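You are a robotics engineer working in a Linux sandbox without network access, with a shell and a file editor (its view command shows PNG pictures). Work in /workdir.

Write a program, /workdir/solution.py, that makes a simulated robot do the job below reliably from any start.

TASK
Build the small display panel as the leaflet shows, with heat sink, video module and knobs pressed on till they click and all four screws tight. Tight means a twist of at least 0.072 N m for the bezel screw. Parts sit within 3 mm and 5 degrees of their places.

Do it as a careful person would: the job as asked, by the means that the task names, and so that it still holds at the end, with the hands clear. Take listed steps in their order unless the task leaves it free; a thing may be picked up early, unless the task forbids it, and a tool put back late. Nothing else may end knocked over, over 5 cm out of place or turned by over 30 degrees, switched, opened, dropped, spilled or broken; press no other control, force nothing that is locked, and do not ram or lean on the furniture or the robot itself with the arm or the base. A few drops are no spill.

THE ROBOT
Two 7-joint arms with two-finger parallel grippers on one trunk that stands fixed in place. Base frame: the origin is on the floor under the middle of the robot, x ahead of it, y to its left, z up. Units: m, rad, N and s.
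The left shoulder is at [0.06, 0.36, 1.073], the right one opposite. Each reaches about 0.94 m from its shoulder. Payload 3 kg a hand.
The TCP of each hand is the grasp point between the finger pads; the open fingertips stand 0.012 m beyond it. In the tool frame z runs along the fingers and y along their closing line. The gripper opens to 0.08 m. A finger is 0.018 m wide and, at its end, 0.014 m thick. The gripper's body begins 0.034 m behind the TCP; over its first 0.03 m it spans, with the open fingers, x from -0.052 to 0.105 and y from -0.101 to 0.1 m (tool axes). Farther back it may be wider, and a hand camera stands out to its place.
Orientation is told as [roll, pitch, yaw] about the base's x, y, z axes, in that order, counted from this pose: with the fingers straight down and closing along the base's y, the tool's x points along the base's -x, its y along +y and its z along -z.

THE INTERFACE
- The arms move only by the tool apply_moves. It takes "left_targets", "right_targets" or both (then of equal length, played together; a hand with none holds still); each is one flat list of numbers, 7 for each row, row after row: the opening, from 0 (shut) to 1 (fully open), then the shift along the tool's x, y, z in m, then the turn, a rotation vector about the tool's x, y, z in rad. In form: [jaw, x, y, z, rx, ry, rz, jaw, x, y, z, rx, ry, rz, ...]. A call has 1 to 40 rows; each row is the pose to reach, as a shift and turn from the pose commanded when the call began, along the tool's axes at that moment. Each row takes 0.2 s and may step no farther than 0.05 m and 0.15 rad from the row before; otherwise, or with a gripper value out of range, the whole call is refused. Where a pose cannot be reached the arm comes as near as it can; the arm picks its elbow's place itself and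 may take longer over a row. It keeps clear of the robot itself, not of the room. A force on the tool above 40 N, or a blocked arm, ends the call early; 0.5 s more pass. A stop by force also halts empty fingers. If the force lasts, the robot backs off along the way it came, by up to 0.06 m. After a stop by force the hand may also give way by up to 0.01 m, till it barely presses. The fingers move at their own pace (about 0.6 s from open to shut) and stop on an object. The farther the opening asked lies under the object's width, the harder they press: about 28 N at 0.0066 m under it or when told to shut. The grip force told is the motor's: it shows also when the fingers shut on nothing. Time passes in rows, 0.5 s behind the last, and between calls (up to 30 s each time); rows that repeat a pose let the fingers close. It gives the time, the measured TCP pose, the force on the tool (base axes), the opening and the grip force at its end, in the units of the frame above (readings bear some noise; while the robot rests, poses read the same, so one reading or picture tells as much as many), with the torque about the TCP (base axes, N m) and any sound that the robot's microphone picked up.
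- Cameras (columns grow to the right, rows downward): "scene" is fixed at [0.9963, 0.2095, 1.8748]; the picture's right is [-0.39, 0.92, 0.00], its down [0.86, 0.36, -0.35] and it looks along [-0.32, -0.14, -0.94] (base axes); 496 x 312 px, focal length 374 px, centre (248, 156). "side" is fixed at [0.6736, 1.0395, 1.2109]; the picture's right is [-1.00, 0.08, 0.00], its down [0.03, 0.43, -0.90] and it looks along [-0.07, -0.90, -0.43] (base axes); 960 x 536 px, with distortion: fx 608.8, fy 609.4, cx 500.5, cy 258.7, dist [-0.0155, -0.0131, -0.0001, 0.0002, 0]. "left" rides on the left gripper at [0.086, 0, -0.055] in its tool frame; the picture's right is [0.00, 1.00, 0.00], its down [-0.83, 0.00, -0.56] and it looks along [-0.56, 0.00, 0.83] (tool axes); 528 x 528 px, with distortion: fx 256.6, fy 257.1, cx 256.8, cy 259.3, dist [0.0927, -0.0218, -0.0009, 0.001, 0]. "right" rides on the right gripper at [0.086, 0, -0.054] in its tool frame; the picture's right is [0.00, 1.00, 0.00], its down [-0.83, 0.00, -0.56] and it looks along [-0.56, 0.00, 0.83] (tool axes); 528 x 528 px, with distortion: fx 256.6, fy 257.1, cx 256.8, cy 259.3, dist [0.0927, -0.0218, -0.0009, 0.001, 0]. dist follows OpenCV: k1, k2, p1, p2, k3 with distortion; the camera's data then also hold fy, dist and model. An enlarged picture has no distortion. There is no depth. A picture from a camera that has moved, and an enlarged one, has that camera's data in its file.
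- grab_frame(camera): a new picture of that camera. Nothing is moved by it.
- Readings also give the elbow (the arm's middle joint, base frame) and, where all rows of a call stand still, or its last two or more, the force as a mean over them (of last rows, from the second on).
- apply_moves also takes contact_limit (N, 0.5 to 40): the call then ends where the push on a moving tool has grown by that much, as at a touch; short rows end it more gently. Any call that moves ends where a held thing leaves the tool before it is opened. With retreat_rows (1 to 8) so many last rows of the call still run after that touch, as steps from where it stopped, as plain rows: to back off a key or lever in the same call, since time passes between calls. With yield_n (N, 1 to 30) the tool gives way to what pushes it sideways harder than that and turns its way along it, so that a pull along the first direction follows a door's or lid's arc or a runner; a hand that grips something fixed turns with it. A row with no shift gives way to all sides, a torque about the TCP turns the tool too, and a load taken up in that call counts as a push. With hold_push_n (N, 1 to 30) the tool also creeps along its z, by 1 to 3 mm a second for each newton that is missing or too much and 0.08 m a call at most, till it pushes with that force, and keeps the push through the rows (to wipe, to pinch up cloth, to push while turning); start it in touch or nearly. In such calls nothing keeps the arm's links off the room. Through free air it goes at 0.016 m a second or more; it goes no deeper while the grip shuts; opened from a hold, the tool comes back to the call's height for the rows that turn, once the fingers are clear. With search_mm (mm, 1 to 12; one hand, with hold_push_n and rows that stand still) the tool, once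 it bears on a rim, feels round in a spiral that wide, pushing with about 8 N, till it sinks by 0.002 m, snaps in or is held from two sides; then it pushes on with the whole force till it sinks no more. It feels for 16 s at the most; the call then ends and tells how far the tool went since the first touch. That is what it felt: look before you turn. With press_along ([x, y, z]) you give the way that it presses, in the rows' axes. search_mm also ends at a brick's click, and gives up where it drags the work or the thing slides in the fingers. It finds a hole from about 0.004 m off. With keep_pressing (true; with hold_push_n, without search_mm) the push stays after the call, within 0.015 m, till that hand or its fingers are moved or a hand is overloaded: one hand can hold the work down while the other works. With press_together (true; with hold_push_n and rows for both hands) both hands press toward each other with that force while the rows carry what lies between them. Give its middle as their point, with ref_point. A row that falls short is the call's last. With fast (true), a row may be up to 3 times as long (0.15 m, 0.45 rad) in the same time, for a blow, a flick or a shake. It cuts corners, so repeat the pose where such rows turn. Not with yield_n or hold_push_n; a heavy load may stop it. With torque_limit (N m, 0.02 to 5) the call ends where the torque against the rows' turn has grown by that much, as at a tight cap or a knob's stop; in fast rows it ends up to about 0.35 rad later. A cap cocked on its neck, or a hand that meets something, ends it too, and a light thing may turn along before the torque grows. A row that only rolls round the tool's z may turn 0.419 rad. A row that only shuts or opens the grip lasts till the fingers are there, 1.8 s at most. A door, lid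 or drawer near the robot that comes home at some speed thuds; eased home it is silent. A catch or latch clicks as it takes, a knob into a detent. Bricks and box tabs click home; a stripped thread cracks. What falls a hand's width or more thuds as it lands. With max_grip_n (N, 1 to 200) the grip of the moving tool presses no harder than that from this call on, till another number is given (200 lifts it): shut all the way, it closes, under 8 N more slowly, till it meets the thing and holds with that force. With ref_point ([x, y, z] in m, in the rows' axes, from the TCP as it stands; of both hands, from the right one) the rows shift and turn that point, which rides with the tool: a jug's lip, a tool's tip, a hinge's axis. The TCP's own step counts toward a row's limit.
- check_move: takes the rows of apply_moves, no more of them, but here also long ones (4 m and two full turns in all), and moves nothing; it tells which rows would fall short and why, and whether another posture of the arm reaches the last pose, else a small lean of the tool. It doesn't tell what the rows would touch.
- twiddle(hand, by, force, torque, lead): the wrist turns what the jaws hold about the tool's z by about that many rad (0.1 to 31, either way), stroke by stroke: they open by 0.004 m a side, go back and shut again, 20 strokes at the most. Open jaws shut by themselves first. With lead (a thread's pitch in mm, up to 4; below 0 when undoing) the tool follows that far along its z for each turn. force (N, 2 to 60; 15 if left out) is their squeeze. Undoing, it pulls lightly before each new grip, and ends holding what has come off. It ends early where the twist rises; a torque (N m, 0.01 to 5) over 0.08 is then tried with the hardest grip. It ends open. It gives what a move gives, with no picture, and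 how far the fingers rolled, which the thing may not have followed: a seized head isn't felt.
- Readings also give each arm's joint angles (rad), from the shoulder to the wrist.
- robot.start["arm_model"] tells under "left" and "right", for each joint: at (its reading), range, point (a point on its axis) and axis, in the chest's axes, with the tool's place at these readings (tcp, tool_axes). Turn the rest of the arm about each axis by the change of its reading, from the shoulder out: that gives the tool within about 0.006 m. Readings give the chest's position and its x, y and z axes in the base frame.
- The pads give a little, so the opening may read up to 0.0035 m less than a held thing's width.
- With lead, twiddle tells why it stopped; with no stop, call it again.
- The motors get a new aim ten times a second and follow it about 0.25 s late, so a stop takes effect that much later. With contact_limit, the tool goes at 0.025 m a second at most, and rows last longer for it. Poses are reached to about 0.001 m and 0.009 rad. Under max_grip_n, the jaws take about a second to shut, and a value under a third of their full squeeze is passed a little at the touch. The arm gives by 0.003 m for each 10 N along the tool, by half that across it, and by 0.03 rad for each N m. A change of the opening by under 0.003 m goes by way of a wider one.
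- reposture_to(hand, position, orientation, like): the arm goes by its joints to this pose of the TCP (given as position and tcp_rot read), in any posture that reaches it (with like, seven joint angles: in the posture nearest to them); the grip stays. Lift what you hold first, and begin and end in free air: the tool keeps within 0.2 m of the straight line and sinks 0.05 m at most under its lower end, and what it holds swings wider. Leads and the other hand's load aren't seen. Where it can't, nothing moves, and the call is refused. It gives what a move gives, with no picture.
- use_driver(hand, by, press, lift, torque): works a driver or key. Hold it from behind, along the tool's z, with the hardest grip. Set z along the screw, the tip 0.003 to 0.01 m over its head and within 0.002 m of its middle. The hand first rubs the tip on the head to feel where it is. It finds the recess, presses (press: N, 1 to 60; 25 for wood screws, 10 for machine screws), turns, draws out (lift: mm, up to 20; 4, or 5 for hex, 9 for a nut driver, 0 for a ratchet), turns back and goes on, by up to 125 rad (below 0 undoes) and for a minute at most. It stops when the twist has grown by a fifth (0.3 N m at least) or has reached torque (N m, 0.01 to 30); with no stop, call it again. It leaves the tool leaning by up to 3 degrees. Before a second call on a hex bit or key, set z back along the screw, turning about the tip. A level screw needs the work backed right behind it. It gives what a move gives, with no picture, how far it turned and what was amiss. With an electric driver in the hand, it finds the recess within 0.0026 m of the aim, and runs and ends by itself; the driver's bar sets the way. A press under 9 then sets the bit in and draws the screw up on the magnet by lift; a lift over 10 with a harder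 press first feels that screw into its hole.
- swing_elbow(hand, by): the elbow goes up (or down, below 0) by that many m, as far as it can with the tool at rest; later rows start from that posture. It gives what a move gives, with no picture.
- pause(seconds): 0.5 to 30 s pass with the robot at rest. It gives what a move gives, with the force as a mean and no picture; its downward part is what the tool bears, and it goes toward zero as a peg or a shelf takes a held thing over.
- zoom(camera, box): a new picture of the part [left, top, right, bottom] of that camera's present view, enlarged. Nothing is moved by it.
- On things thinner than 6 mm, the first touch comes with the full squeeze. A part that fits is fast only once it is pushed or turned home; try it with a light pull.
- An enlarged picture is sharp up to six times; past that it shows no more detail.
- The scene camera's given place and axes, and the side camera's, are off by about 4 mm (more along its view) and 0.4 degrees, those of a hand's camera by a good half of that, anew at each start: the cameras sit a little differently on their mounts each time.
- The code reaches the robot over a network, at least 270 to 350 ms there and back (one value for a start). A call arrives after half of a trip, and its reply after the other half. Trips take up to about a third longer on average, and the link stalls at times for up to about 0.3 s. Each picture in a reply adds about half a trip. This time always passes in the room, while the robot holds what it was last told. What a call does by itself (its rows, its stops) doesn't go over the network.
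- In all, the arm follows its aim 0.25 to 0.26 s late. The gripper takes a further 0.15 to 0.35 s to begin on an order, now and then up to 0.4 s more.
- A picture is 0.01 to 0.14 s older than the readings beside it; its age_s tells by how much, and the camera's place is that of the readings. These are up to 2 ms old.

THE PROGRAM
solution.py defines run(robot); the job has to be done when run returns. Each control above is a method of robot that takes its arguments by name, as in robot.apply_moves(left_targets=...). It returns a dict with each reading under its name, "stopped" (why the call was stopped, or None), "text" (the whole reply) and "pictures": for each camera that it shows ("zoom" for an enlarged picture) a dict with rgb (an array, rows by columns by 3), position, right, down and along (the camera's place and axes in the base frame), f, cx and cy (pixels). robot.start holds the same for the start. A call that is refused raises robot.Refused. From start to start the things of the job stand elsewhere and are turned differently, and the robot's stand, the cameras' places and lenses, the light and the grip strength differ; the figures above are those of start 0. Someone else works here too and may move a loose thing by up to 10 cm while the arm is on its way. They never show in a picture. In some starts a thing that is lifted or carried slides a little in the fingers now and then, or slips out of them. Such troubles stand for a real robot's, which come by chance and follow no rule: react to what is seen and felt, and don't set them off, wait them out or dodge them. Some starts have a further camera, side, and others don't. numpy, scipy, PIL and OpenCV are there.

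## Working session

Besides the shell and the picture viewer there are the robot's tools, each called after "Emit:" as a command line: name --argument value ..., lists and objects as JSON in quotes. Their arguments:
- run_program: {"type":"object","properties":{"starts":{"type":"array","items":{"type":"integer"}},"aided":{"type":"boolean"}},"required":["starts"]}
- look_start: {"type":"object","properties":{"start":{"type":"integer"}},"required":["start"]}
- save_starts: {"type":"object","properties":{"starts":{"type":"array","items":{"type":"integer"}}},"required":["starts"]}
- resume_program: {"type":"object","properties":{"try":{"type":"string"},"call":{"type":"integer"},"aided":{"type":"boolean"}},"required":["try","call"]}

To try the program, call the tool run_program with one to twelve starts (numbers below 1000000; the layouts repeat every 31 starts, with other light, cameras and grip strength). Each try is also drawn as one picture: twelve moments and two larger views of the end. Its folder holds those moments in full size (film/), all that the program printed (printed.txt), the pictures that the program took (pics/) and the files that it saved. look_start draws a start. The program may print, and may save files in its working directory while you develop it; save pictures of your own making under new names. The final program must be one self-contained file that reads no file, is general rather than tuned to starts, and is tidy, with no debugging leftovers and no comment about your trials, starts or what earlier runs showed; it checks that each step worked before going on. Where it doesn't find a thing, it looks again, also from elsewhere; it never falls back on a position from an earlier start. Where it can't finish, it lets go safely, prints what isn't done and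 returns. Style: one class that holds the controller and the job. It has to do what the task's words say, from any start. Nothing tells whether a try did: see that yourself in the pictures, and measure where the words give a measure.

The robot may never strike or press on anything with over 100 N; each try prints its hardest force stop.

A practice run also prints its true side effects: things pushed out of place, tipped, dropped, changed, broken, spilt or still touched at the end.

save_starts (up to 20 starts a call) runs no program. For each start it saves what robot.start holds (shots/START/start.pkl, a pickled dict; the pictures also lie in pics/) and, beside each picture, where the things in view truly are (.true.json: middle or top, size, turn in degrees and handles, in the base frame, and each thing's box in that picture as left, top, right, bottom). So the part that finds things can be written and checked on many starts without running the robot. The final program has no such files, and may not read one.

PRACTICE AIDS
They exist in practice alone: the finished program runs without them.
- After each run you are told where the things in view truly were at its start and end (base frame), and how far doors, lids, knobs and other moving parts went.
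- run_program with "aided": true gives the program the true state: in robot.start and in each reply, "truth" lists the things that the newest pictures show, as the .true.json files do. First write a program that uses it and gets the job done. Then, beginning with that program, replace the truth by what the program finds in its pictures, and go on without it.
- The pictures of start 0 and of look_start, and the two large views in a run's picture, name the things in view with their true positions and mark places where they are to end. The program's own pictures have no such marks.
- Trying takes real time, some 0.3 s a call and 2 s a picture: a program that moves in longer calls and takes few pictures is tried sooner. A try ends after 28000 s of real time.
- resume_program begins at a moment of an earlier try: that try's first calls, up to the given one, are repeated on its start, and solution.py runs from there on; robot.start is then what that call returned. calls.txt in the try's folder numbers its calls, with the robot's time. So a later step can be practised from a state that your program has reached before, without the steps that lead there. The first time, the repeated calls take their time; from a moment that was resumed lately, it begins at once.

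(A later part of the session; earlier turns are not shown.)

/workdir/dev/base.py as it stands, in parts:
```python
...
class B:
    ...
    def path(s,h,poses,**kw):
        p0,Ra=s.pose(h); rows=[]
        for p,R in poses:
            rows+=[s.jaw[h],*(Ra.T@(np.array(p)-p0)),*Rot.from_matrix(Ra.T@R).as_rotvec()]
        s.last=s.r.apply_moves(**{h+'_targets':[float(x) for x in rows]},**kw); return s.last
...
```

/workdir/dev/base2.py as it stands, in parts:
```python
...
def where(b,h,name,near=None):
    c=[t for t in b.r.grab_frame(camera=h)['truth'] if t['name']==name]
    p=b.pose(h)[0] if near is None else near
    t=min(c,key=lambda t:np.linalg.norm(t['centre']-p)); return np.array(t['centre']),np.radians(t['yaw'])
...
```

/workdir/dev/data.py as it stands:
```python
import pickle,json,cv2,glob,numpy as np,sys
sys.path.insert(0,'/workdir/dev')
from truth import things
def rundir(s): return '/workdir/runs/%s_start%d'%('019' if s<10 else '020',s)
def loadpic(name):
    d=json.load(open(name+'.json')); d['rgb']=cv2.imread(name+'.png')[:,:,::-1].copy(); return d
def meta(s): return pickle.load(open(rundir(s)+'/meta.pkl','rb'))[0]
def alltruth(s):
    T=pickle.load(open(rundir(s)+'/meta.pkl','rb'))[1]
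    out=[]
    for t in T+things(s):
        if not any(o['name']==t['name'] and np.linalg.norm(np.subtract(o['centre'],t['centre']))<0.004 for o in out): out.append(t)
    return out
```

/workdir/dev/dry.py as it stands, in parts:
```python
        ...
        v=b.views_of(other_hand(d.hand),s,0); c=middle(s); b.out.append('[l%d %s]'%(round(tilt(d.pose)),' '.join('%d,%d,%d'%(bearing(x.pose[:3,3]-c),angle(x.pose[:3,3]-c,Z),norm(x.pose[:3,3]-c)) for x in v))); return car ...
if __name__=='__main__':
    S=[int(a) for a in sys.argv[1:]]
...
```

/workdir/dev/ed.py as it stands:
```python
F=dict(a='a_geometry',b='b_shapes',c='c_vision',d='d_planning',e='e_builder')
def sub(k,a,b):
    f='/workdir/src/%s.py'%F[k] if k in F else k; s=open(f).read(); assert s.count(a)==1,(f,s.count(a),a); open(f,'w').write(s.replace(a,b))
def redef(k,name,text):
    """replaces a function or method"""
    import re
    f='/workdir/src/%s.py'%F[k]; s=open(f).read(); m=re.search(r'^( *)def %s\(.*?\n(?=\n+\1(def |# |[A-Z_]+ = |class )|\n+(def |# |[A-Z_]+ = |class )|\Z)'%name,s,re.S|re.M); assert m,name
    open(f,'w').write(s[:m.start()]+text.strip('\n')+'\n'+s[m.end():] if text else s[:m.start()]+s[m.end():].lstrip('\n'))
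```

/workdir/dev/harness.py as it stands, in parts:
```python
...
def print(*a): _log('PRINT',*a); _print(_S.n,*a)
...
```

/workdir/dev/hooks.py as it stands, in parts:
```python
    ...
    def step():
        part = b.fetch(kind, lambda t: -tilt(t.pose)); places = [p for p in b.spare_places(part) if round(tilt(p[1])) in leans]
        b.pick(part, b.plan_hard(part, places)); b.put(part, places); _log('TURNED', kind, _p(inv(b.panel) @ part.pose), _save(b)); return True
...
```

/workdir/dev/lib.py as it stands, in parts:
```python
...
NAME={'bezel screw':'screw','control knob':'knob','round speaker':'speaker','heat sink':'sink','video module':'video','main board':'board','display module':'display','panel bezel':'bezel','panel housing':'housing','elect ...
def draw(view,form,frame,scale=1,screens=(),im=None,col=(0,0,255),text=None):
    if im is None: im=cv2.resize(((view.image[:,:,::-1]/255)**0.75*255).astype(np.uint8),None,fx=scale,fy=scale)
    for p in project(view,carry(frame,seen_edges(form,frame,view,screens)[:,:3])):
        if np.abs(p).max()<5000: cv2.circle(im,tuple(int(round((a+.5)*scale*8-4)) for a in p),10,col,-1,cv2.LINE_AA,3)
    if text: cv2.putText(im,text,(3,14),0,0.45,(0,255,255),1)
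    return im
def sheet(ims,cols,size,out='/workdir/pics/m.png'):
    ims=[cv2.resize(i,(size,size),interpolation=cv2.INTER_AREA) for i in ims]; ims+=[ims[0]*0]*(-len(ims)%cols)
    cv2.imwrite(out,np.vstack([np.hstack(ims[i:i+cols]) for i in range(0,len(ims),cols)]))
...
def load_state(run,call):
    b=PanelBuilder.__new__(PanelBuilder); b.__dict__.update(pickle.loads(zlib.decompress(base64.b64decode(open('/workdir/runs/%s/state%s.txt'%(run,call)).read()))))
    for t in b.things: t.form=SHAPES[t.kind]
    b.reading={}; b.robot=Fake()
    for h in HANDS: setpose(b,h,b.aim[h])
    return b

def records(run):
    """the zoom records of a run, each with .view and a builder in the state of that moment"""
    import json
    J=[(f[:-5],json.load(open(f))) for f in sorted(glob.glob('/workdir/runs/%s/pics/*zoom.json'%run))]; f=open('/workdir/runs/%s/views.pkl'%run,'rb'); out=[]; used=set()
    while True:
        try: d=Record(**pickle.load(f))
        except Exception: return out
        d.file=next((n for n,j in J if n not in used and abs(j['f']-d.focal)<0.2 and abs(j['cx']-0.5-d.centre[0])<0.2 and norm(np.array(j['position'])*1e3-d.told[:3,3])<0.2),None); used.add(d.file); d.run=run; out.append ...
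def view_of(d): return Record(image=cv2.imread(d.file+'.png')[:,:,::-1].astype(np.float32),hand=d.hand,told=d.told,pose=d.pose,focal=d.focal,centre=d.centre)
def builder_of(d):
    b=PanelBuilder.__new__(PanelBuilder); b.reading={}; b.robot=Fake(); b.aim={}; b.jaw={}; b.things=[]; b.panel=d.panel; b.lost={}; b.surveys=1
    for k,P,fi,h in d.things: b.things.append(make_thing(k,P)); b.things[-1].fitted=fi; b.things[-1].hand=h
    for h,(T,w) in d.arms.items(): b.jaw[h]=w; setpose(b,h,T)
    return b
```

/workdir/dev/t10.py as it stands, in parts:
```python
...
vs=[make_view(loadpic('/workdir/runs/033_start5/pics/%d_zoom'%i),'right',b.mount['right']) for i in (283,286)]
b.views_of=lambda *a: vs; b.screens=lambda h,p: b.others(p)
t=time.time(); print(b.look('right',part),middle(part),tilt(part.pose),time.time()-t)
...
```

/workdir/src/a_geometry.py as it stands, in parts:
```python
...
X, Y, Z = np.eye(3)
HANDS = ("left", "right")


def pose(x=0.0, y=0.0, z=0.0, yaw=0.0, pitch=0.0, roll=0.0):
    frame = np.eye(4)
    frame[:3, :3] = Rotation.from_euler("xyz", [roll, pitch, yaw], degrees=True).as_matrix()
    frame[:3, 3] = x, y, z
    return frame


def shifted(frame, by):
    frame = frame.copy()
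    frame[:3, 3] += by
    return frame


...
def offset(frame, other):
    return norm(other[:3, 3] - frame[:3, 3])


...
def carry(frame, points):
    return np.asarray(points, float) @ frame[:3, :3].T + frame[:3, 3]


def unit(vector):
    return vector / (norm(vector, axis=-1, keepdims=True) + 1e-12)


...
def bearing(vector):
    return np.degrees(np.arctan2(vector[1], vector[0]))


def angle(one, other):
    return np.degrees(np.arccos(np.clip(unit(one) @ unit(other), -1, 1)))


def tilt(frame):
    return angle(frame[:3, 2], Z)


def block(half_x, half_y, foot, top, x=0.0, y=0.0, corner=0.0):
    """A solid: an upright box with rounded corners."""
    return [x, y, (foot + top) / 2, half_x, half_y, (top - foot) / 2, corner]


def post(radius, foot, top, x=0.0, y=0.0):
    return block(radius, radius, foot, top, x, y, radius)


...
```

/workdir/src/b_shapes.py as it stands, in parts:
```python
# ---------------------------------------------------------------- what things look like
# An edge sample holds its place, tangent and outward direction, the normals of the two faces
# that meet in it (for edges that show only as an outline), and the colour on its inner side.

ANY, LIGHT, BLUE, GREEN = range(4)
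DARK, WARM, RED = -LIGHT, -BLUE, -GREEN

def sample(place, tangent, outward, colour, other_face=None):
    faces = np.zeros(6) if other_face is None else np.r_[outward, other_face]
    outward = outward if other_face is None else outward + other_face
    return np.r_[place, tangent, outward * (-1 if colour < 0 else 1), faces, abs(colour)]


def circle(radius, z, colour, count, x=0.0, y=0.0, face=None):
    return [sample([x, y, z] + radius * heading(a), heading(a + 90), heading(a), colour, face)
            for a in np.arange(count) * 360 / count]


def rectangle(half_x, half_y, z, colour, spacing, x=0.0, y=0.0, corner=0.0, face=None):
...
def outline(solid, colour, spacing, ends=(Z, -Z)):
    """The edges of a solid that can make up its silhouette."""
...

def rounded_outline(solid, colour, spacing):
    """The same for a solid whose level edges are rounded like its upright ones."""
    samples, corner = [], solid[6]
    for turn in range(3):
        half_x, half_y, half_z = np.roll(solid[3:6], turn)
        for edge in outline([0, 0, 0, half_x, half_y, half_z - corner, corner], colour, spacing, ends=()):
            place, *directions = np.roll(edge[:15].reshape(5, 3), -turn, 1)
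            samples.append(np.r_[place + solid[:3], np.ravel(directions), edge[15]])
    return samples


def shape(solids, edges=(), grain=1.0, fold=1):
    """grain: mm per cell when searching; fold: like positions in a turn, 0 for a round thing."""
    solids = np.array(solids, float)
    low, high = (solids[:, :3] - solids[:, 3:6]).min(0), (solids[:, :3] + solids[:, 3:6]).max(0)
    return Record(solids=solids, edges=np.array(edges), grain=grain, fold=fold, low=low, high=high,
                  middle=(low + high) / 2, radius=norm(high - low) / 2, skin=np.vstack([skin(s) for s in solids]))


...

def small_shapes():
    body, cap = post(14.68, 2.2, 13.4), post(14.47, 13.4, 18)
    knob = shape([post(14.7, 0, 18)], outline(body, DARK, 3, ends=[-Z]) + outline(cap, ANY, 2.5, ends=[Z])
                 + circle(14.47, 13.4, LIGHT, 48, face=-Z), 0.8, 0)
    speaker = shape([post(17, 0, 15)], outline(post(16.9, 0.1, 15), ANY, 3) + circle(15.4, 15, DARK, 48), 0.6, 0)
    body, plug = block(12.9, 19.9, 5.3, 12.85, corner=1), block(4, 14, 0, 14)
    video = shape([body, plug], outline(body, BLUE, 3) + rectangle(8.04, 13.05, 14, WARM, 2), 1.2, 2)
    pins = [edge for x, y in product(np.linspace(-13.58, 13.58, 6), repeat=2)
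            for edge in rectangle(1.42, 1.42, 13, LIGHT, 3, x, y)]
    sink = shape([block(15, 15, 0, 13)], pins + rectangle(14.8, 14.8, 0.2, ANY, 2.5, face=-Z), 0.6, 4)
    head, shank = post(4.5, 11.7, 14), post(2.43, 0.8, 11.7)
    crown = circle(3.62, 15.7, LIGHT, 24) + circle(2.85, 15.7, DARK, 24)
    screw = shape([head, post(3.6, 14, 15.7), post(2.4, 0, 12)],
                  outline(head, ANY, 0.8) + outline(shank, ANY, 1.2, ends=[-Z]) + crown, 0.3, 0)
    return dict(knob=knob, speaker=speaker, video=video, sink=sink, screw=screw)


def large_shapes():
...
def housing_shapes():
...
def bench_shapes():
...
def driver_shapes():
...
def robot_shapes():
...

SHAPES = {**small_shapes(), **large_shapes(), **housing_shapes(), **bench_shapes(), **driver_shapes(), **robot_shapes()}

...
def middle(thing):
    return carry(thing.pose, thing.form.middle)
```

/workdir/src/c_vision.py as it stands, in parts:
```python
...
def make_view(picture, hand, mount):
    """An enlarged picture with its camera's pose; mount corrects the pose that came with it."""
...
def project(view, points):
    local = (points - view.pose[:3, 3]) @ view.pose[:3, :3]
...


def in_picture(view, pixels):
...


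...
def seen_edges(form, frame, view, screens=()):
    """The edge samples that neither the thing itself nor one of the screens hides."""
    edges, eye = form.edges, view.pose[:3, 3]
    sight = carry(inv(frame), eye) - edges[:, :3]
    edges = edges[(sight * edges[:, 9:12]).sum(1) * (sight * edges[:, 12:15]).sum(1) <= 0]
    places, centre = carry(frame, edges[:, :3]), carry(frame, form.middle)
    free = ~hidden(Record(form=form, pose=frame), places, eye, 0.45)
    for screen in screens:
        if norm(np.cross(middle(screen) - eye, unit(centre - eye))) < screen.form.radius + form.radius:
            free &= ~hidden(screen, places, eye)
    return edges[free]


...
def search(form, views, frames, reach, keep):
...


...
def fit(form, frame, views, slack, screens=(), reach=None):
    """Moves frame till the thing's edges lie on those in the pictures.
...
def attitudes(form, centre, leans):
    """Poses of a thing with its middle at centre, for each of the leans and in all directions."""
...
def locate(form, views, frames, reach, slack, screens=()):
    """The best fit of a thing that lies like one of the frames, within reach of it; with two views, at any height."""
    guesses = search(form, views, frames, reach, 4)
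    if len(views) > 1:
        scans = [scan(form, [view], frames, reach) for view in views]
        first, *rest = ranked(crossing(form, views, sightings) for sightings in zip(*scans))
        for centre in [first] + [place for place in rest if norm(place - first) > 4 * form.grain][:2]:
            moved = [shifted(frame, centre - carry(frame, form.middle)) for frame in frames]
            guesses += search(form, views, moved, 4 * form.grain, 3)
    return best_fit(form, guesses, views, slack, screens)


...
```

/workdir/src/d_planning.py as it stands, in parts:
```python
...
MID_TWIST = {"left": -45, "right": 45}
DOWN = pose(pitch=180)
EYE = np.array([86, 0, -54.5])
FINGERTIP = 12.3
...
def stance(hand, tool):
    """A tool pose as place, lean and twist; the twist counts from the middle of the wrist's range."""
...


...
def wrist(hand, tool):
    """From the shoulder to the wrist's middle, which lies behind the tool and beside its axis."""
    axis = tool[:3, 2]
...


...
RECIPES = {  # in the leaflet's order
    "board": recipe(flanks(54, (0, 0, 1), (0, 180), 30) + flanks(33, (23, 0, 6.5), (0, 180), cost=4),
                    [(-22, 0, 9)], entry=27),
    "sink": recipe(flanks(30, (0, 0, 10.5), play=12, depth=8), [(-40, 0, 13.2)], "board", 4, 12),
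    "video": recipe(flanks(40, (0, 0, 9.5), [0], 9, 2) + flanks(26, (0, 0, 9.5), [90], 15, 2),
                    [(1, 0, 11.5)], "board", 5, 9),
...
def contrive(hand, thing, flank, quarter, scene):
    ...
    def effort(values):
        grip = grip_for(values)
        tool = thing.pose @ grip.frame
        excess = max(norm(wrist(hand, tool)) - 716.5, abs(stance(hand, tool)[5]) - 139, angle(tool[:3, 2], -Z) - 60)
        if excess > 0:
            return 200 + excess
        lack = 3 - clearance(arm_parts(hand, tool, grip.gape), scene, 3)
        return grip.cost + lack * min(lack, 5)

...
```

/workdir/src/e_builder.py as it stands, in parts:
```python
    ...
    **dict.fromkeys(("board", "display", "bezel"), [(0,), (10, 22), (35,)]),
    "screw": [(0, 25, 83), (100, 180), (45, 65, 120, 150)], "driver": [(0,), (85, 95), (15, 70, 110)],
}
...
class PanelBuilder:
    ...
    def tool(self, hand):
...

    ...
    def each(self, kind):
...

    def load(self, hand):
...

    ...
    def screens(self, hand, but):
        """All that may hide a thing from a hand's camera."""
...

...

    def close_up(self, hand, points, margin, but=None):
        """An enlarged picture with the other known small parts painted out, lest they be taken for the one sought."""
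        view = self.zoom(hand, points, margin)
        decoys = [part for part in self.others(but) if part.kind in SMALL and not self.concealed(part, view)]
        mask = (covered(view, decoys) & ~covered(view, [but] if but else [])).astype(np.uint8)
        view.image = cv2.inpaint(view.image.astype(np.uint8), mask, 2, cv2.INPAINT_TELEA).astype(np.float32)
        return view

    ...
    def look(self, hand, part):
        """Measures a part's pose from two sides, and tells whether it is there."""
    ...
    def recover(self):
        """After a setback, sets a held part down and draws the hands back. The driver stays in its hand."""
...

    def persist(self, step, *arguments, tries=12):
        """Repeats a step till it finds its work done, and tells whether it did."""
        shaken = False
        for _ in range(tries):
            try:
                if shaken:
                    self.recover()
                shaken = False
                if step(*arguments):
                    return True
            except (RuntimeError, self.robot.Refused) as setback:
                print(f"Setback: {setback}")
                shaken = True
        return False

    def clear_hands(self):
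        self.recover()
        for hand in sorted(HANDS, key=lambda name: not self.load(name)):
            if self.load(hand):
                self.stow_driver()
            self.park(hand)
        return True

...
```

```bash
cd /workdir && for s in 0 13 14; do grep -E " (look|hunt) |TURNED" runs/034_start$s/log.txt | grep -v '!!' | grep -v -E "ok .* tilt [0-9] " | cut -c1-150 | uniq -f 8 | head -24; echo; done
```

```text
 146  319 look sink right ok q0.98 e8.7 rel (357.2 -183.0 -9.5 y131.0 t23.3) T-err [-0.7 -0.4 -1.5] tilt 24 foot 740 
 164  372 look sink right ok q0.98 e8.6 rel (357.4 -182.9 -9.4 y131.0 t23.3) T-err [-0.6 -0.5 -1.4] tilt 24 foot 740 
 168  398 look sink right ok q0.95 e7.9 rel (357.5 -183.0 -8.7 y130.9 t23.6) T-err [-0.8 -0.6 -0.7] tilt 24 foot 740 
 223  679 TURNED screw (99.6 -152.3 -16.0 y-155.6 t82.9) saved 223
 229  710 look screw right NO q0.00 e0.0 rel (99.6 -152.3 -16.0 y-155.6 t82.9) T-err [-28.7  15.1  -4. ] tilt 78 foot 736 

 135  258 TURNED video (-100.1 -152.8 5.6 y179.9 t90.1) saved 135
 145  279 look video right ok q0.75 e3.0 rel (-99.6 -153.9 6.1 y-1.8 t90.0) T-err [-0.9 -0.8  0.1] tilt 90 foot 740 cpu 12
 149  308 look video right ok q0.76 e2.8 rel (-99.6 -153.8 5.9 y-1.4 t89.9) T-err [-0.8 -0.9 -0. ] tilt 90 foot 740 cpu 12
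 153  337 look video right ok q0.77 e3.3 rel (-99.7 -153.7 5.8 y-2.2 t90.2) T-err [-0.7 -0.7 -0.2] tilt 90 foot 740 cpu 13
 178  438 TURNED sink (0.1 -153.7 -3.0 y100.4 t90.3) saved 178
 188  459 look sink left ok q0.80 e4.7 rel (-2.8 -154.3 1.3 y174.1 t90.0) T-err [0.1 0.4 0.4] tilt 90 foot 740 cpu 16
 192  493 look sink left ok q0.79 e4.1 rel (-2.0 -154.0 1.1 y11.8 t90.6) T-err [ 0.4 -0.4  0. ] tilt 90 foot 740 cpu 15
 196  526 look sink left ok q0.80 e4.6 rel (-2.5 -154.2 1.4 y171.1 t90.0) T-err [0.2 0.1 0.4] tilt 90 foot 740 cpu 14
 225  638 TURNED speaker (-175.2 -152.9 3.0 y86.9 t90.2) saved 225
 234  656 look speaker left ok q0.72 e2.0 rel (-172.2 -152.5 2.3 y166.7 t90.1) T-err [-1.  -0.4 -0.7] tilt 90 foot 738 
 238  682 look speaker left ok q0.72 e2.9 rel (-172.8 -152.1 3.4 y-11.5 t89.7) T-err [-0.5  0.2  0.5] tilt 90 foot 738 
 285  961 look screw right NO q0.26 e-1.3 rel (467.1 -34.4 -14.9 y90.1 t2.6) T-err [-42.6 -29.6   3.9] tilt 78 foot 736 
 318 1055 look screw right NO q0.59 e1.5 rel (442.4 -0.2 -4.8 y-61.9 t100.6) T-err [-1.9 -1.6  4.8] tilt 78 foot 736 
 324 1067 look screw right NO q0.57 e0.9 rel (326.9 -54.9 14.7 y40.2 t149.6) T-err [-61.6 114.   19. ] tilt 78 foot 736 
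 330 1077 look screw right NO q0.51 e0.3 rel (411.7 20.3 16.5 y-96.0 t148.1) T-err [16.  24.9 20.9] tilt 78 foot 736 
 334 1086 look screw right ok q0.65 e2.2 rel (439.7 2.5 -10.8 y-65.2 t97.8) T-err [ 1.   0.9 -0.8] tilt 78 foot 736 
 334 1086 hunt screw -> screw (697.0 -449.5 743.2 y-155.3 t97.8) cpu 78
 338 1094 look screw right ok q0.79 e2.9 rel (433.6 9.7 -2.8 y-90.2 t149.9) T-err [5.1 3.5 1.5] tilt 78 foot 736 
 347 1124 look speaker left ok q0.77 e3.6 rel (-172.7 -152.1 3.3 y-0.1 t90.0) T-err [-0.6  0.   0.3] tilt 90 foot 738 
 347 1124 hunt speaker -> speaker (542.9 163.0 757.3 y-90.2 t90.0) 
 356 1153 look screw right ok q0.70 e2.5 rel (440.8 14.3 -3.4 y86.3 t148.0) T-err [6.  0.5 1. ] tilt 78 foot 736 

 124  249 look video right NO q0.00 e-0.4 rel (157.2 -189.5 112.5 y40.3 t30.0) T-err [ 0.1 -0.7  0.6] tilt 30 foot 856 cpu 12
 157  304 hunt video -> knob (600.9 10.5 739.9 y-1.0 t1.2) cpu 65
 283  625 TURNED speaker (-176.0 -153.0 3.8 y-123.8 t89.9) saved 283
 293  646 look speaker left ok q0.68 e1.9 rel (-176.5 -151.9 1.8 y-174.1 t89.8) T-err [-0.4  0.7 -1.2] tilt 90 foot 737 
 297  668 look speaker left ok q0.79 e3.8 rel (-176.6 -151.9 1.8 y-93.4 t89.7) T-err [-0.4  0.7 -1.1] tilt 90 foot 737 
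 301  689 look speaker left ok q0.77 e3.6 rel (-176.6 -151.9 1.7 y-27.6 t89.8) T-err [-0.4  0.7 -1.3] tilt 90 foot 737 
 402 1135 TURNED screw (50.6 -151.9 -12.1 y-91.1 t83.0) saved 402
```

```bash
cd /workdir && cat > dev/show.py <<'E'
"""show.py RUN:CALL ... : raw zoom pictures of these calls"""
from lib import *
ims=[]; R={}; size=int(os.environ.get('S',320)); cols=int(os.environ.get('C',4))
for a in sys.argv[1:]:
    run,ns=a.split(':'); run=run.replace('s','_start'); R[run]=R.get(run) or records(run)
    for n in ns.split(','):
        L=[d for d in R[run] if d.n<=int(n.rstrip('-'))]; d=L[-1-n.count('-')]
        im=((view_of(d).image[:,:,::-1]/255)**0.75*255).astype(np.uint8); cv2.putText(im,'%s %d'%(run,d.n),(3,20),0,0.7,(0,255,255),2); ims.append(im)
sheet(ims,cols,size)
E
python3 dev/show.py 034s13:145-,145,188-,188,234-,234,280,334-,334,338-,338 034s0:108
```

```text
(no output)
```

View /workdir/pics/m.png

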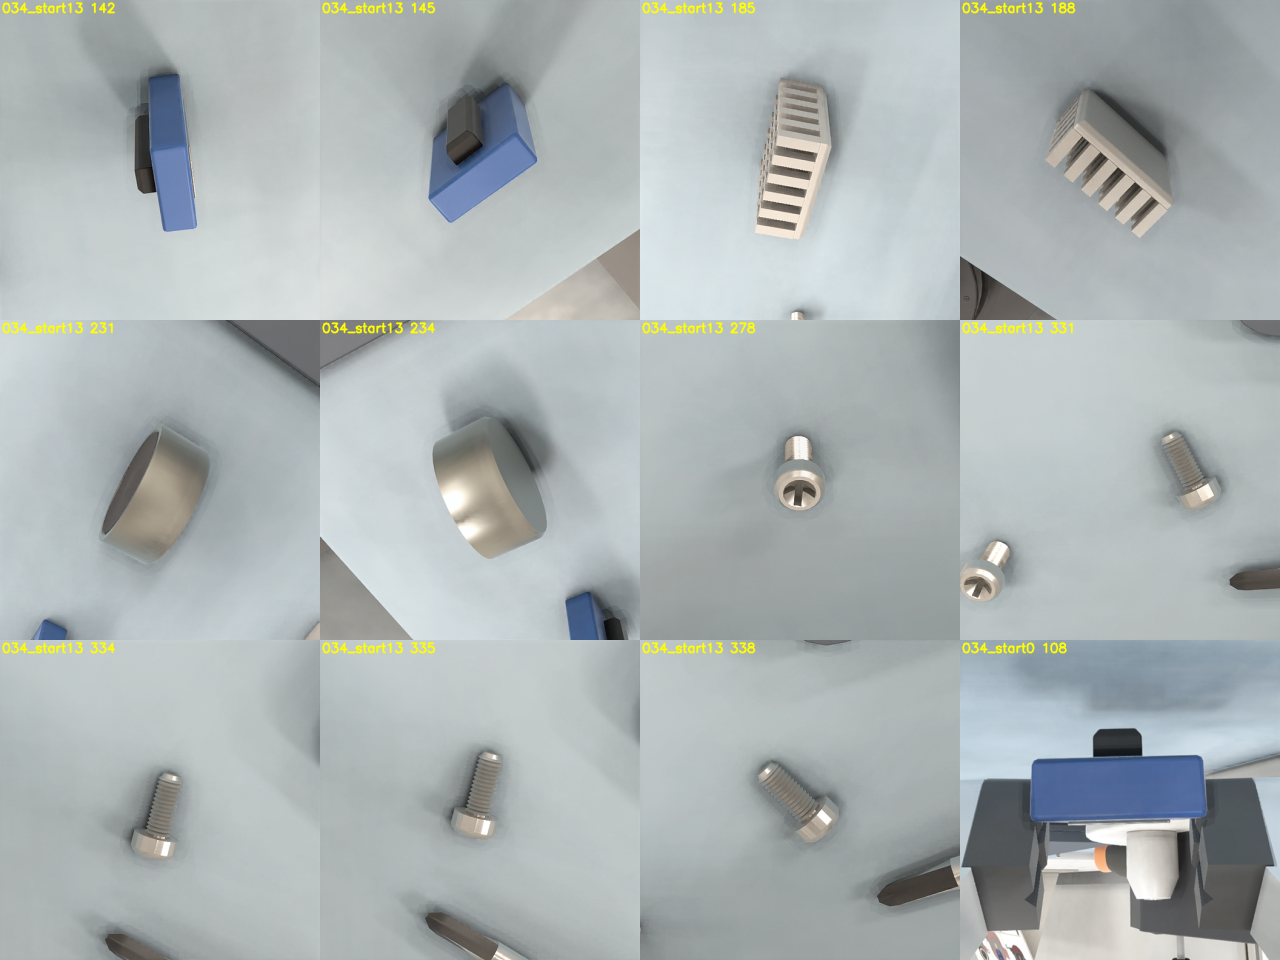

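```bash
cd /workdir/dev && python3 - <<'E'
from ed import *
sub('b','''# An edge sample holds its place, tangent and outward direction, the normals of the two faces
# that meet in it (for edges that show only as an outline), and the colour on its inner side.
''','''# An edge sample holds its place, tangent and outward direction, two normals, and the colour on its inner side.
# A mark has the normal of the face that it lies on; an outline has those of the two faces that meet in it.
''')
redef('b','sample','''
def sample(place, tangent, outward, colour, other_face=None):
    faces = np.r_[Z, 0 * Z] if other_face is None else np.r_[outward, other_face]
    outward = outward if other_face is None else outward + other_face
    return np.r_[place, tangent, outward * (-1 if colour < 0 else 1), faces, abs(colour)]


def moved(samples, frame):
    return [np.r_[carry(frame, edge[:3]), np.ravel(edge[3:15].reshape(4, 3) @ frame[:3, :3].T), edge[15]]
            for edge in samples]
''')
redef('b','rounded_outline','''
def rounded_outline(solid, colour, spacing):
    """The same for a solid whose level edges are rounded like its upright ones."""
    samples, corner = [], solid[6]
    for frame in (pose(*solid[:3]), pose(*solid[:3], pitch=90), pose(*solid[:3], roll=90)):
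        half_x, half_y, half_z = np.abs(solid[3:6] @ frame[:3, :3])
        samples += moved(outline([0, 0, 0, half_x, half_y, half_z - corner, corner], colour, spacing, ends=()), frame)
    return samples
''')
redef('b','small_shapes','''
def round_shapes():
    body, cap = post(14.68, 2.2, 13.4), post(14.47, 13.4, 18)
    knob = shape([post(14.7, 0, 18)], outline(body, DARK, 3, ends=[-Z]) + outline(cap, ANY, 2.5, ends=[Z])
                 + circle(14.47, 13.4, LIGHT, 48, face=-Z), 0.8, 0)
    rims = circle(16.9, 15, ANY, 24) + moved(circle(16.9, -0.1, ANY, 24), DOWN)
    speaker = shape([post(17, 0, 15)], outline(post(16.9, 0.1, 15), ANY, 3) + circle(15.4, 15, DARK, 48) + rims, 0.6, 0)
    head, shank = post(4.5, 11.7, 14), post(2.43, 0.8, 11.7)
    crown = circle(3.62, 15.7, LIGHT, 24) + circle(2.85, 15.7, DARK, 24) + circle(3.62, 15.7, ANY, 16, face=Z)
    screw = shape([head, post(3.6, 14, 15.7), post(2.4, 0, 12)],
                  outline(head, ANY, 0.8) + outline(shank, ANY, 1.2, ends=[-Z]) + crown, 0.3, 0)
    return dict(knob=knob, speaker=speaker, screw=screw)


def module_shapes():
    body, label = block(12.9, 19.9, 5.3, 12.85, corner=1), rectangle(8.04, 13.05, 14, WARM, 2)
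    plug = outline(block(3.9, 13.9, 0, 5.3, corner=1), DARK, 2)
    video = shape([body, block(4, 14, 0, 14)], outline(body, BLUE, 3) + label + plug, 1.2, 2)
    rows = np.linspace(-13.58, 13.58, 6)
    tips = [edge for x, y in product(rows, repeat=2) for edge in rectangle(1.42, 1.42, 13, LIGHT, 3, x, y)]
    comb = [edge for y in rows for edge in rectangle(5, 1.42, 15, LIGHT, 3, -8, y) if abs(edge[3]) > 0.5]
    combs = [edge for turn in range(0, 360, 90) for edge in moved(comb, pose(yaw=turn, pitch=90))]
    sink = shape([block(15, 15, 0, 13)], tips + combs + rectangle(14.8, 14.8, 0.2, ANY, 2.5, face=-Z)
                 + moved(rectangle(14.8, 14.8, -0.2, ANY, 2.5), DOWN), 0.6, 4)
    return dict(video=video, sink=sink)
''')
sub('b','SHAPES = {**small_shapes(), **large_shapes(), **housing_shapes(), **bench_shapes(), **driver_shapes(), **robot_shapes()}','''SHAPES = {**round_shapes(), **module_shapes(), **large_shapes(), **housing_shapes(), **bench_shapes(),
          **driver_shapes(), **robot_shapes()}''')
sub('d','DOWN = pose(pitch=180)\n','')
sub('a','''HANDS = ("left", "right")
''','''DOWN = np.diag([-1.0, 1, -1, 1])
HANDS = ("left", "right")
''')
sub('c','''    sight = carry(inv(frame), eye) - edges[:, :3]
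    edges = edges[(sight * edges[:, 9:12]).sum(1) * (sight * edges[:, 12:15]).sum(1) <= 0]
''','''    sight = unit(carry(inv(frame), eye) - edges[:, :3])
    one, other = (sight * edges[:, 9:12]).sum(1), (sight * edges[:, 12:15]).sum(1)
    edges = edges[np.where(other == 0, one > 0.25, one * other < 0)]
''')
sub('c','''            moved = [shifted(frame, centre - carry(frame, form.middle)) for frame in frames]
            guesses += search(form, views, moved, 4 * form.grain, 3)''','''            centred = [shifted(frame, centre - carry(frame, form.middle)) for frame in frames]
            guesses += search(form, views, centred, 4 * form.grain, 3)''')
redef('d','strain','''
def backbend(hand, tool):
    """By how much the wrist bends backwards, if the elbow is up."""
    out, upper_arm, forearm = wrist(hand, tool), 327, 393
    cosine = (out @ out + forearm ** 2 - upper_arm ** 2) / (2 * forearm * norm(out))
    frame = pose(yaw=bearing(out), pitch=angle(out, Z) + np.degrees(np.arccos(min(cosine, 1))) + 12)
    return angle(frame[:3, 2], tool[:3, 2]) if frame[:3, 0] @ tool[:3, 2] < -0.15 else 0


def overreach(hand, tool):
    """How far a pose lies beyond the arm's range, in mm or degrees; below 0 within it."""
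    stretch, twist = norm(wrist(hand, tool)), abs(stance(hand, tool)[5])
    return max(270 - stretch, stretch - 717, twist - 140, angle(tool[:3, 2], -Z) - 88, backbend(hand, tool) - 26)


def strain(hand, tool, leeway=0.0):
    """How awkward a pose is for the arm; infinite where it is out of reach."""
    if overreach(hand, tool) > leeway:
        return np.inf
    stretch, twist = norm(wrist(hand, tool)) - leeway, stance(hand, tool)[5]
    return 5 / (719 - stretch) + (twist / 120) ** 2 + angle(tool[:3, 2], -Z) / 15
''')
sub('d','''max(norm(wrist(hand, tool)) - 716.5, abs(stance(hand, tool)[5]) - 139, angle(tool[:3, 2], -Z) - 60)''','''max(overreach(hand, tool) + 0.5, angle(tool[:3, 2], -Z) - 60)''')
sub('e','''"screw": [(0, 25, 83), (100, 180), (45, 65, 120, 150)]''','''"screw": [(0, 25, 78), (90, 180), (45, 63, 105, 120, 150)]''')
redef('e','persist','''
    def persist(self, step, *arguments, tries=12):
        """Repeats a step till it finds its work done, and tells whether it did."""
        for _ in range(tries):
            try:
                self.recover()
                if step(*arguments):
                    return True
            except (RuntimeError, self.robot.Refused) as setback:
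                print(f"Setback: {setback}")
        return False
''')
sub('e','''        self.recover()
        for hand in sorted(HANDS''','''        for hand in sorted(HANDS''')
E
cat > relook.py <<'E'
"""relook.py RUNGLOB [kind] [mintilt]: redoes recorded looks offline"""
from lib import *
import time
def looks(run):
    R=records(run); out=[]
    for d in R:
        if d.by[-3:]==['look','views_of','close_up']:
            if out and len(out[-1])==1 and out[-1][0].part[0]==d.part[0] and np.allclose(out[-1][0].part[1],d.part[1]) and d.n-out[-1][0].n<30: out[-1].append(d)
            else: out.append([d])
    return out
def truth_of(L,kind,c):
    T=[t for d in L for t in d.truth or [] if NAME.get(t['name'])==kind]
    return min(T,key=lambda t:norm(np.array(t['centre'])*1e3-c)) if T else None
def redo(L):
    vs=[]
    for d in L:
        b=builder_of(d); part=min(b.each(d.part[0]),key=lambda t:offset(t.pose,d.part[1])); b.zoom=lambda *a: view_of(d); vs.append(b.close_up(d.hand,0,0,part))
    b.views_of=lambda *a: vs; t=time.time(); ok=b.look(d.hand,part); t=time.time()-t; scr=b.screens(d.hand,part)
    r=fit(part.form,part.pose,vs,(20,20,5),scr); T=truth_of(L,part.kind,middle(part))
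    return Record(ok=ok,part=part,vs=vs,r=r,T=T,t=t,scr=scr,b=b,err=middle(part)-np.array(T['centre'])*1e3 if T else np.full(3,99.),name='%s:%d'%(d.run.replace('_start','s'),d.n))
if __name__=='__main__':
    kinds=sys.argv[2].split(',') if len(sys.argv)>2 and sys.argv[2]!='all' else RECIPES; lo=float(sys.argv[3]) if len(sys.argv)>3 else -1; hi=float(sys.argv[4]) if len(sys.argv)>4 else 999; ims=[]
    for run in sorted(glob.glob('/workdir/runs/'+sys.argv[1])):
        for L in looks(run.split('/')[-1]):
            T=truth_of(L,L[0].part[0],L[0].part[1][:3,3])
            if L[0].part[0] not in kinds or T and not lo<=T['tilt']<=hi: continue
            x=redo(L); print(x.name,x.part.kind,x.ok,'q%.2f e%.1f t%.0f/%s'%(x.r.quality,x.r.evidence,tilt(x.part.pose),x.T and x.T['tilt']),x.err.round(1),'%.0fs'%x.t,flush=True)
            ims+=[draw(v,x.part.form,x.part.pose,screens=x.scr,text=x.name) for v in x.vs]
    sheet(ims[:24],6,260)
E
python3 relook.py '034_start1[34]' all 40
```

```text
034s13:145 video True q0.81 e3.9 t90/90 [-0.9 -0.9  0.2] 3s
034s13:149 video True q0.81 e3.2 t90/90 [-0.9 -0.8  0. ] 3s
034s13:153 video True q0.85 e4.4 t90/90 [-0.8 -0.8 -0.1] 3s
034s13:188 sink True q0.83 e4.5 t91/90 [-0.   0.6  0.8] 4s
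034s13:192 sink True q0.91 e4.2 t90/90 [ 0.2 -0.2 -0.4] 3s
034s13:196 sink True q0.89 e5.2 t90/90 [0.1 0.4 0.6] 4s
034s13:234 speaker True q0.82 e2.5 t90/90 [-1.  -0.4 -0.7] 1s
034s13:238 speaker True q0.75 e2.6 t90/90 [-0.7 -0.   0.2] 4s
034s13:242 speaker True q0.78 e2.4 t90/90 [-1.  -0.2 -0.2] 3s
034s13:285 screw False q0.00 e-6.0 t3/78 [-42.6 -29.6   3.9] 4s
034s13:318 screw True q0.73 e2.9 t90/78 [ 1.2  0.8 -1. ] 4s
034s13:324 screw False q0.30 e-1.9 t150/78 [-61.6 114.   19. ] 5s
034s13:330 screw False q0.22 e-2.7 t148/78 [16.  24.9 20.9] 5s
034s13:334 screw True q0.80 e3.7 t89/78 [ 1.7  0.9 -1.9] 5s
034s13:338 screw True q0.82 e3.4 t89/78 [ 1.2  0.6 -0.9] 3s
034s13:347 speaker True q0.83 e4.0 t90/90 [-0.6  0.1  0.3] 1s
034s13:356 screw True q0.79 e3.6 t64/78 [ 1.2  0.3 -2.5] 5s
034s14:293 speaker True q0.77 e2.8 t90/90 [-0.5  0.6 -1.2] 4s
034s14:297 speaker True q0.80 e3.4 t90/90 [-0.5  0.6 -1.2] 4s
034s14:301 speaker True q0.77 e3.2 t90/90 [-0.5  0.6 -1.4] 4s
```

```bash
cd /workdir/dev && cat > t11.py <<'E'
from relook import *
ims=[]
for L in looks('034_start13'):
    if L[-1].n in (334,356):
        x=redo(L)
        for v in x.vs:
            im=draw(v,x.part.form,x.part.pose,scale=3,screens=x.scr); c=(project(v,middle(x.part))*3).astype(int); ims.append(im[c[1]-330:c[1]+330,c[0]-330:c[0]+330])
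        print(x.T, [np.round(v.pose[:3,3]-middle(x.part)) for v in x.vs], x.part.pose[:3,2])
sheet(ims,4,330)
E
python3 t11.py
```

```text
{'name': 'bezel screw', 'centre': [0.703, -0.447, 0.743], 'size': [0.009, 0.009, 0.016], 'yaw': 153.0, 'tilt': 78, 'foot_top_z': [0.736, 0.751]} [array([-76.,  22., 155.]), array([-54., -48., 174.])] [0.91 0.42 0.01]
{'name': 'bezel screw', 'centre': [0.703, -0.447, 0.743], 'size': [0.009, 0.009, 0.016], 'yaw': 153.0, 'tilt': 78, 'foot_top_z': [0.736, 0.751]} [array([-51., -19., 157.]), array([ -9., -86., 137.])] [0.85 0.29 0.43]
```

View /workdir/pics/m.png

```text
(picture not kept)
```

```bash
cd /workdir/dev && cat > t12.py <<'E'
from relook import *
import lib
def model(x,sc=WARM,hc=ANY):
    hr,h0,h1,cr,sr,tr=x
    head, shank = post(hr, h0, h1), post(sr, 1, 11.7)
    crown = circle(3.62, 15.7, LIGHT, 24) + circle(2.85, 15.7, DARK, 24) + circle(cr, 15.7, hc, 20, face=Z)
    return shape([head, post(3.6, 14, 15.7), post(2.4, 0, 12)], outline(head, ANY, 1) + outline(shank, sc, 0.7, ends=()) + circle(tr,0,sc,16,face=-Z) + crown, 0.3, 0)
if os.path.exists('/tmp/screws.pkl'): C=pickle.load(open('/tmp/screws.pkl','rb'))
else:
    C=[]
    def small(v,c):
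        p=project(v,c); k=int(26*v.focal/norm(v.pose[:3,3]-c)); lo=np.clip(p.astype(int)-k,0,None); v=Record(**vars(v)); v.image=v.image[lo[1]:lo[1]+2*k,lo[0]:lo[0]+2*k].copy(); v.centre=v.centre-lo; return v
    for run in ('034_start0','034_start13','034_start14'):
        for L in looks(run):
            T=truth_of(L,'screw',L[0].part[1][:3,3])
            if L[0].part[0]=='screw' and norm(np.array(T['centre'])*1e3-L[0].part[1][:3,3])<20: C.append((run+':%d'%L[-1].n,[view_of(d) for d in L],T))
    cal=pickle.load(open('cal.pkl','rb'))
    for s in range(20):
        seen=[]
        for n,i,h,f,P,t in meta(s):
            if NAME.get(n,n)=='screw' and t:
                v=make_view(loadpic(rundir(s)+'/'+f),h,cal[s][1][h]); c=np.array(t['centre'])*1e3
                if in_picture(v,project(v,c)) and not any(norm(c-o)<3 for o in seen): C.append(('%d/%s'%(s,f[-12:-5]),[small(v,c)],t)); seen.append(c)
    pickle.dump(C,open('/tmp/screws.pkl','wb'))
def test(F,name,slack=(20,20,1.5),show=False):
    out={0:[],1:[]}; ims=[]
    for n,vs,T in C:
        c=np.array(T['centre'])*1e3
        r=locate(F,vs,attitudes(F,c+[2,-2,2*(len(vs)>1)],(0,78)),8,slack if len(vs)>1 else (20,0.5,slack[2]))
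        e=carry(r.pose,F.middle)-c; ly=T['tilt']>40
        out[ly].append((r.quality,r.evidence,norm(e[:2]),abs(tilt(r.pose)-T['tilt'])))
        if show and (ly or norm(e[:2])>2.5 or abs(tilt(r.pose)-T['tilt'])>10):
            print('   ',n,len(vs),'q%.2f e%.1f t%.0f/%d way %.0f'%(r.quality,r.evidence,tilt(r.pose),T['tilt'],bearing(r.pose[:3,2])),e.round(1))
            for v in vs:
                im=cv2.copyMakeBorder(draw(v,F,r.pose,scale=2),300,300,300,300,0); p=(project(v,c)*2).astype(int)+300; k=int(26*v.focal/norm(v.pose[:3,3]-c)); ims.append(im[p[1]-k:p[1]+k,p[0]-k:p[0]+k])
    print(name,*['| n%d q %s e %s err %s bad %d'%(len(o),np.percentile(np.array(o)[:,0],[5,50]).round(2),np.percentile(np.array(o)[:,1],[5,50]).round(1),np.percentile(np.array(o)[:,2],[50,95]).round(1),sum(x[3]>8 or x[2]>2.5 for x in o)) for o in out.values()],flush=True)
    if show: sheet(ims[:18],6,220)
if __name__=='__main__':
    test(SHAPES['screw'],'old')
    x=[4.7,12,14.7,3.7,2.35,1.75]
    test(model(x,ANY),'any'); test(model(x,WARM,WARM),'warm2'); test(model([4.55,11.85,14.4,3.7,2.35,1.75]),'mid'); test(model(x),'warm',show=True)
E
time python3 t12.py
```

```text
old | n83 q [0.67 0.89] e [2.9 5.3] err [0.6 1.6] bad 0 | n5 q [0.57 0.7 ] e [0.8 2.2] err [2.  4.8] bad 1
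any | n83 q [0.66 0.86] e [3.1 4.8] err [0.6 1.5] bad 0 | n5 q [0.59 0.74] e [1.2 3.3] err [0.4 1.3] bad 0
warm2 | n83 q [0.61 0.8 ] e [2.5 4.2] err [0.6 1.5] bad 0 | n5 q [0.38 0.51] e [-0.4  0.3] err [0.5 3.4] bad 1
mid | n83 q [0.65 0.86] e [3.  4.9] err [0.7 1.5] bad 1 | n5 q [0.4 0.5] e [-0.1  0.3] err [0.4 3.5] bad 1
    034_start13:318 2 q0.49 e0.2 t78/78 way 23 [-0.1 -0.   0. ]
    034_start13:338 2 q0.47 e-0.2 t78/78 way 21 [ 0.3  0.4 -0.9]
    034_start13:356 2 q0.56 e1.0 t78/78 way 23 [ 0.3  0.2 -1.2]
    5/ 1 q0.46 e-0.2 t78/78 way 79 [-5.1 -6.8 -0. ]
    11/ 1 q0.54 e1.4 t0/78 way -37 [-4.5 -0.8  0. ]
warm | n83 q [0.65 0.83] e [2.9 4.5] err [0.7 1.6] bad 0 | n5 q [0.46 0.49] e [-0.2  0.2] err [0.5 7.7] bad 2
real	0m59.849s
user	0m54.407s
sys	0m4.021s
```

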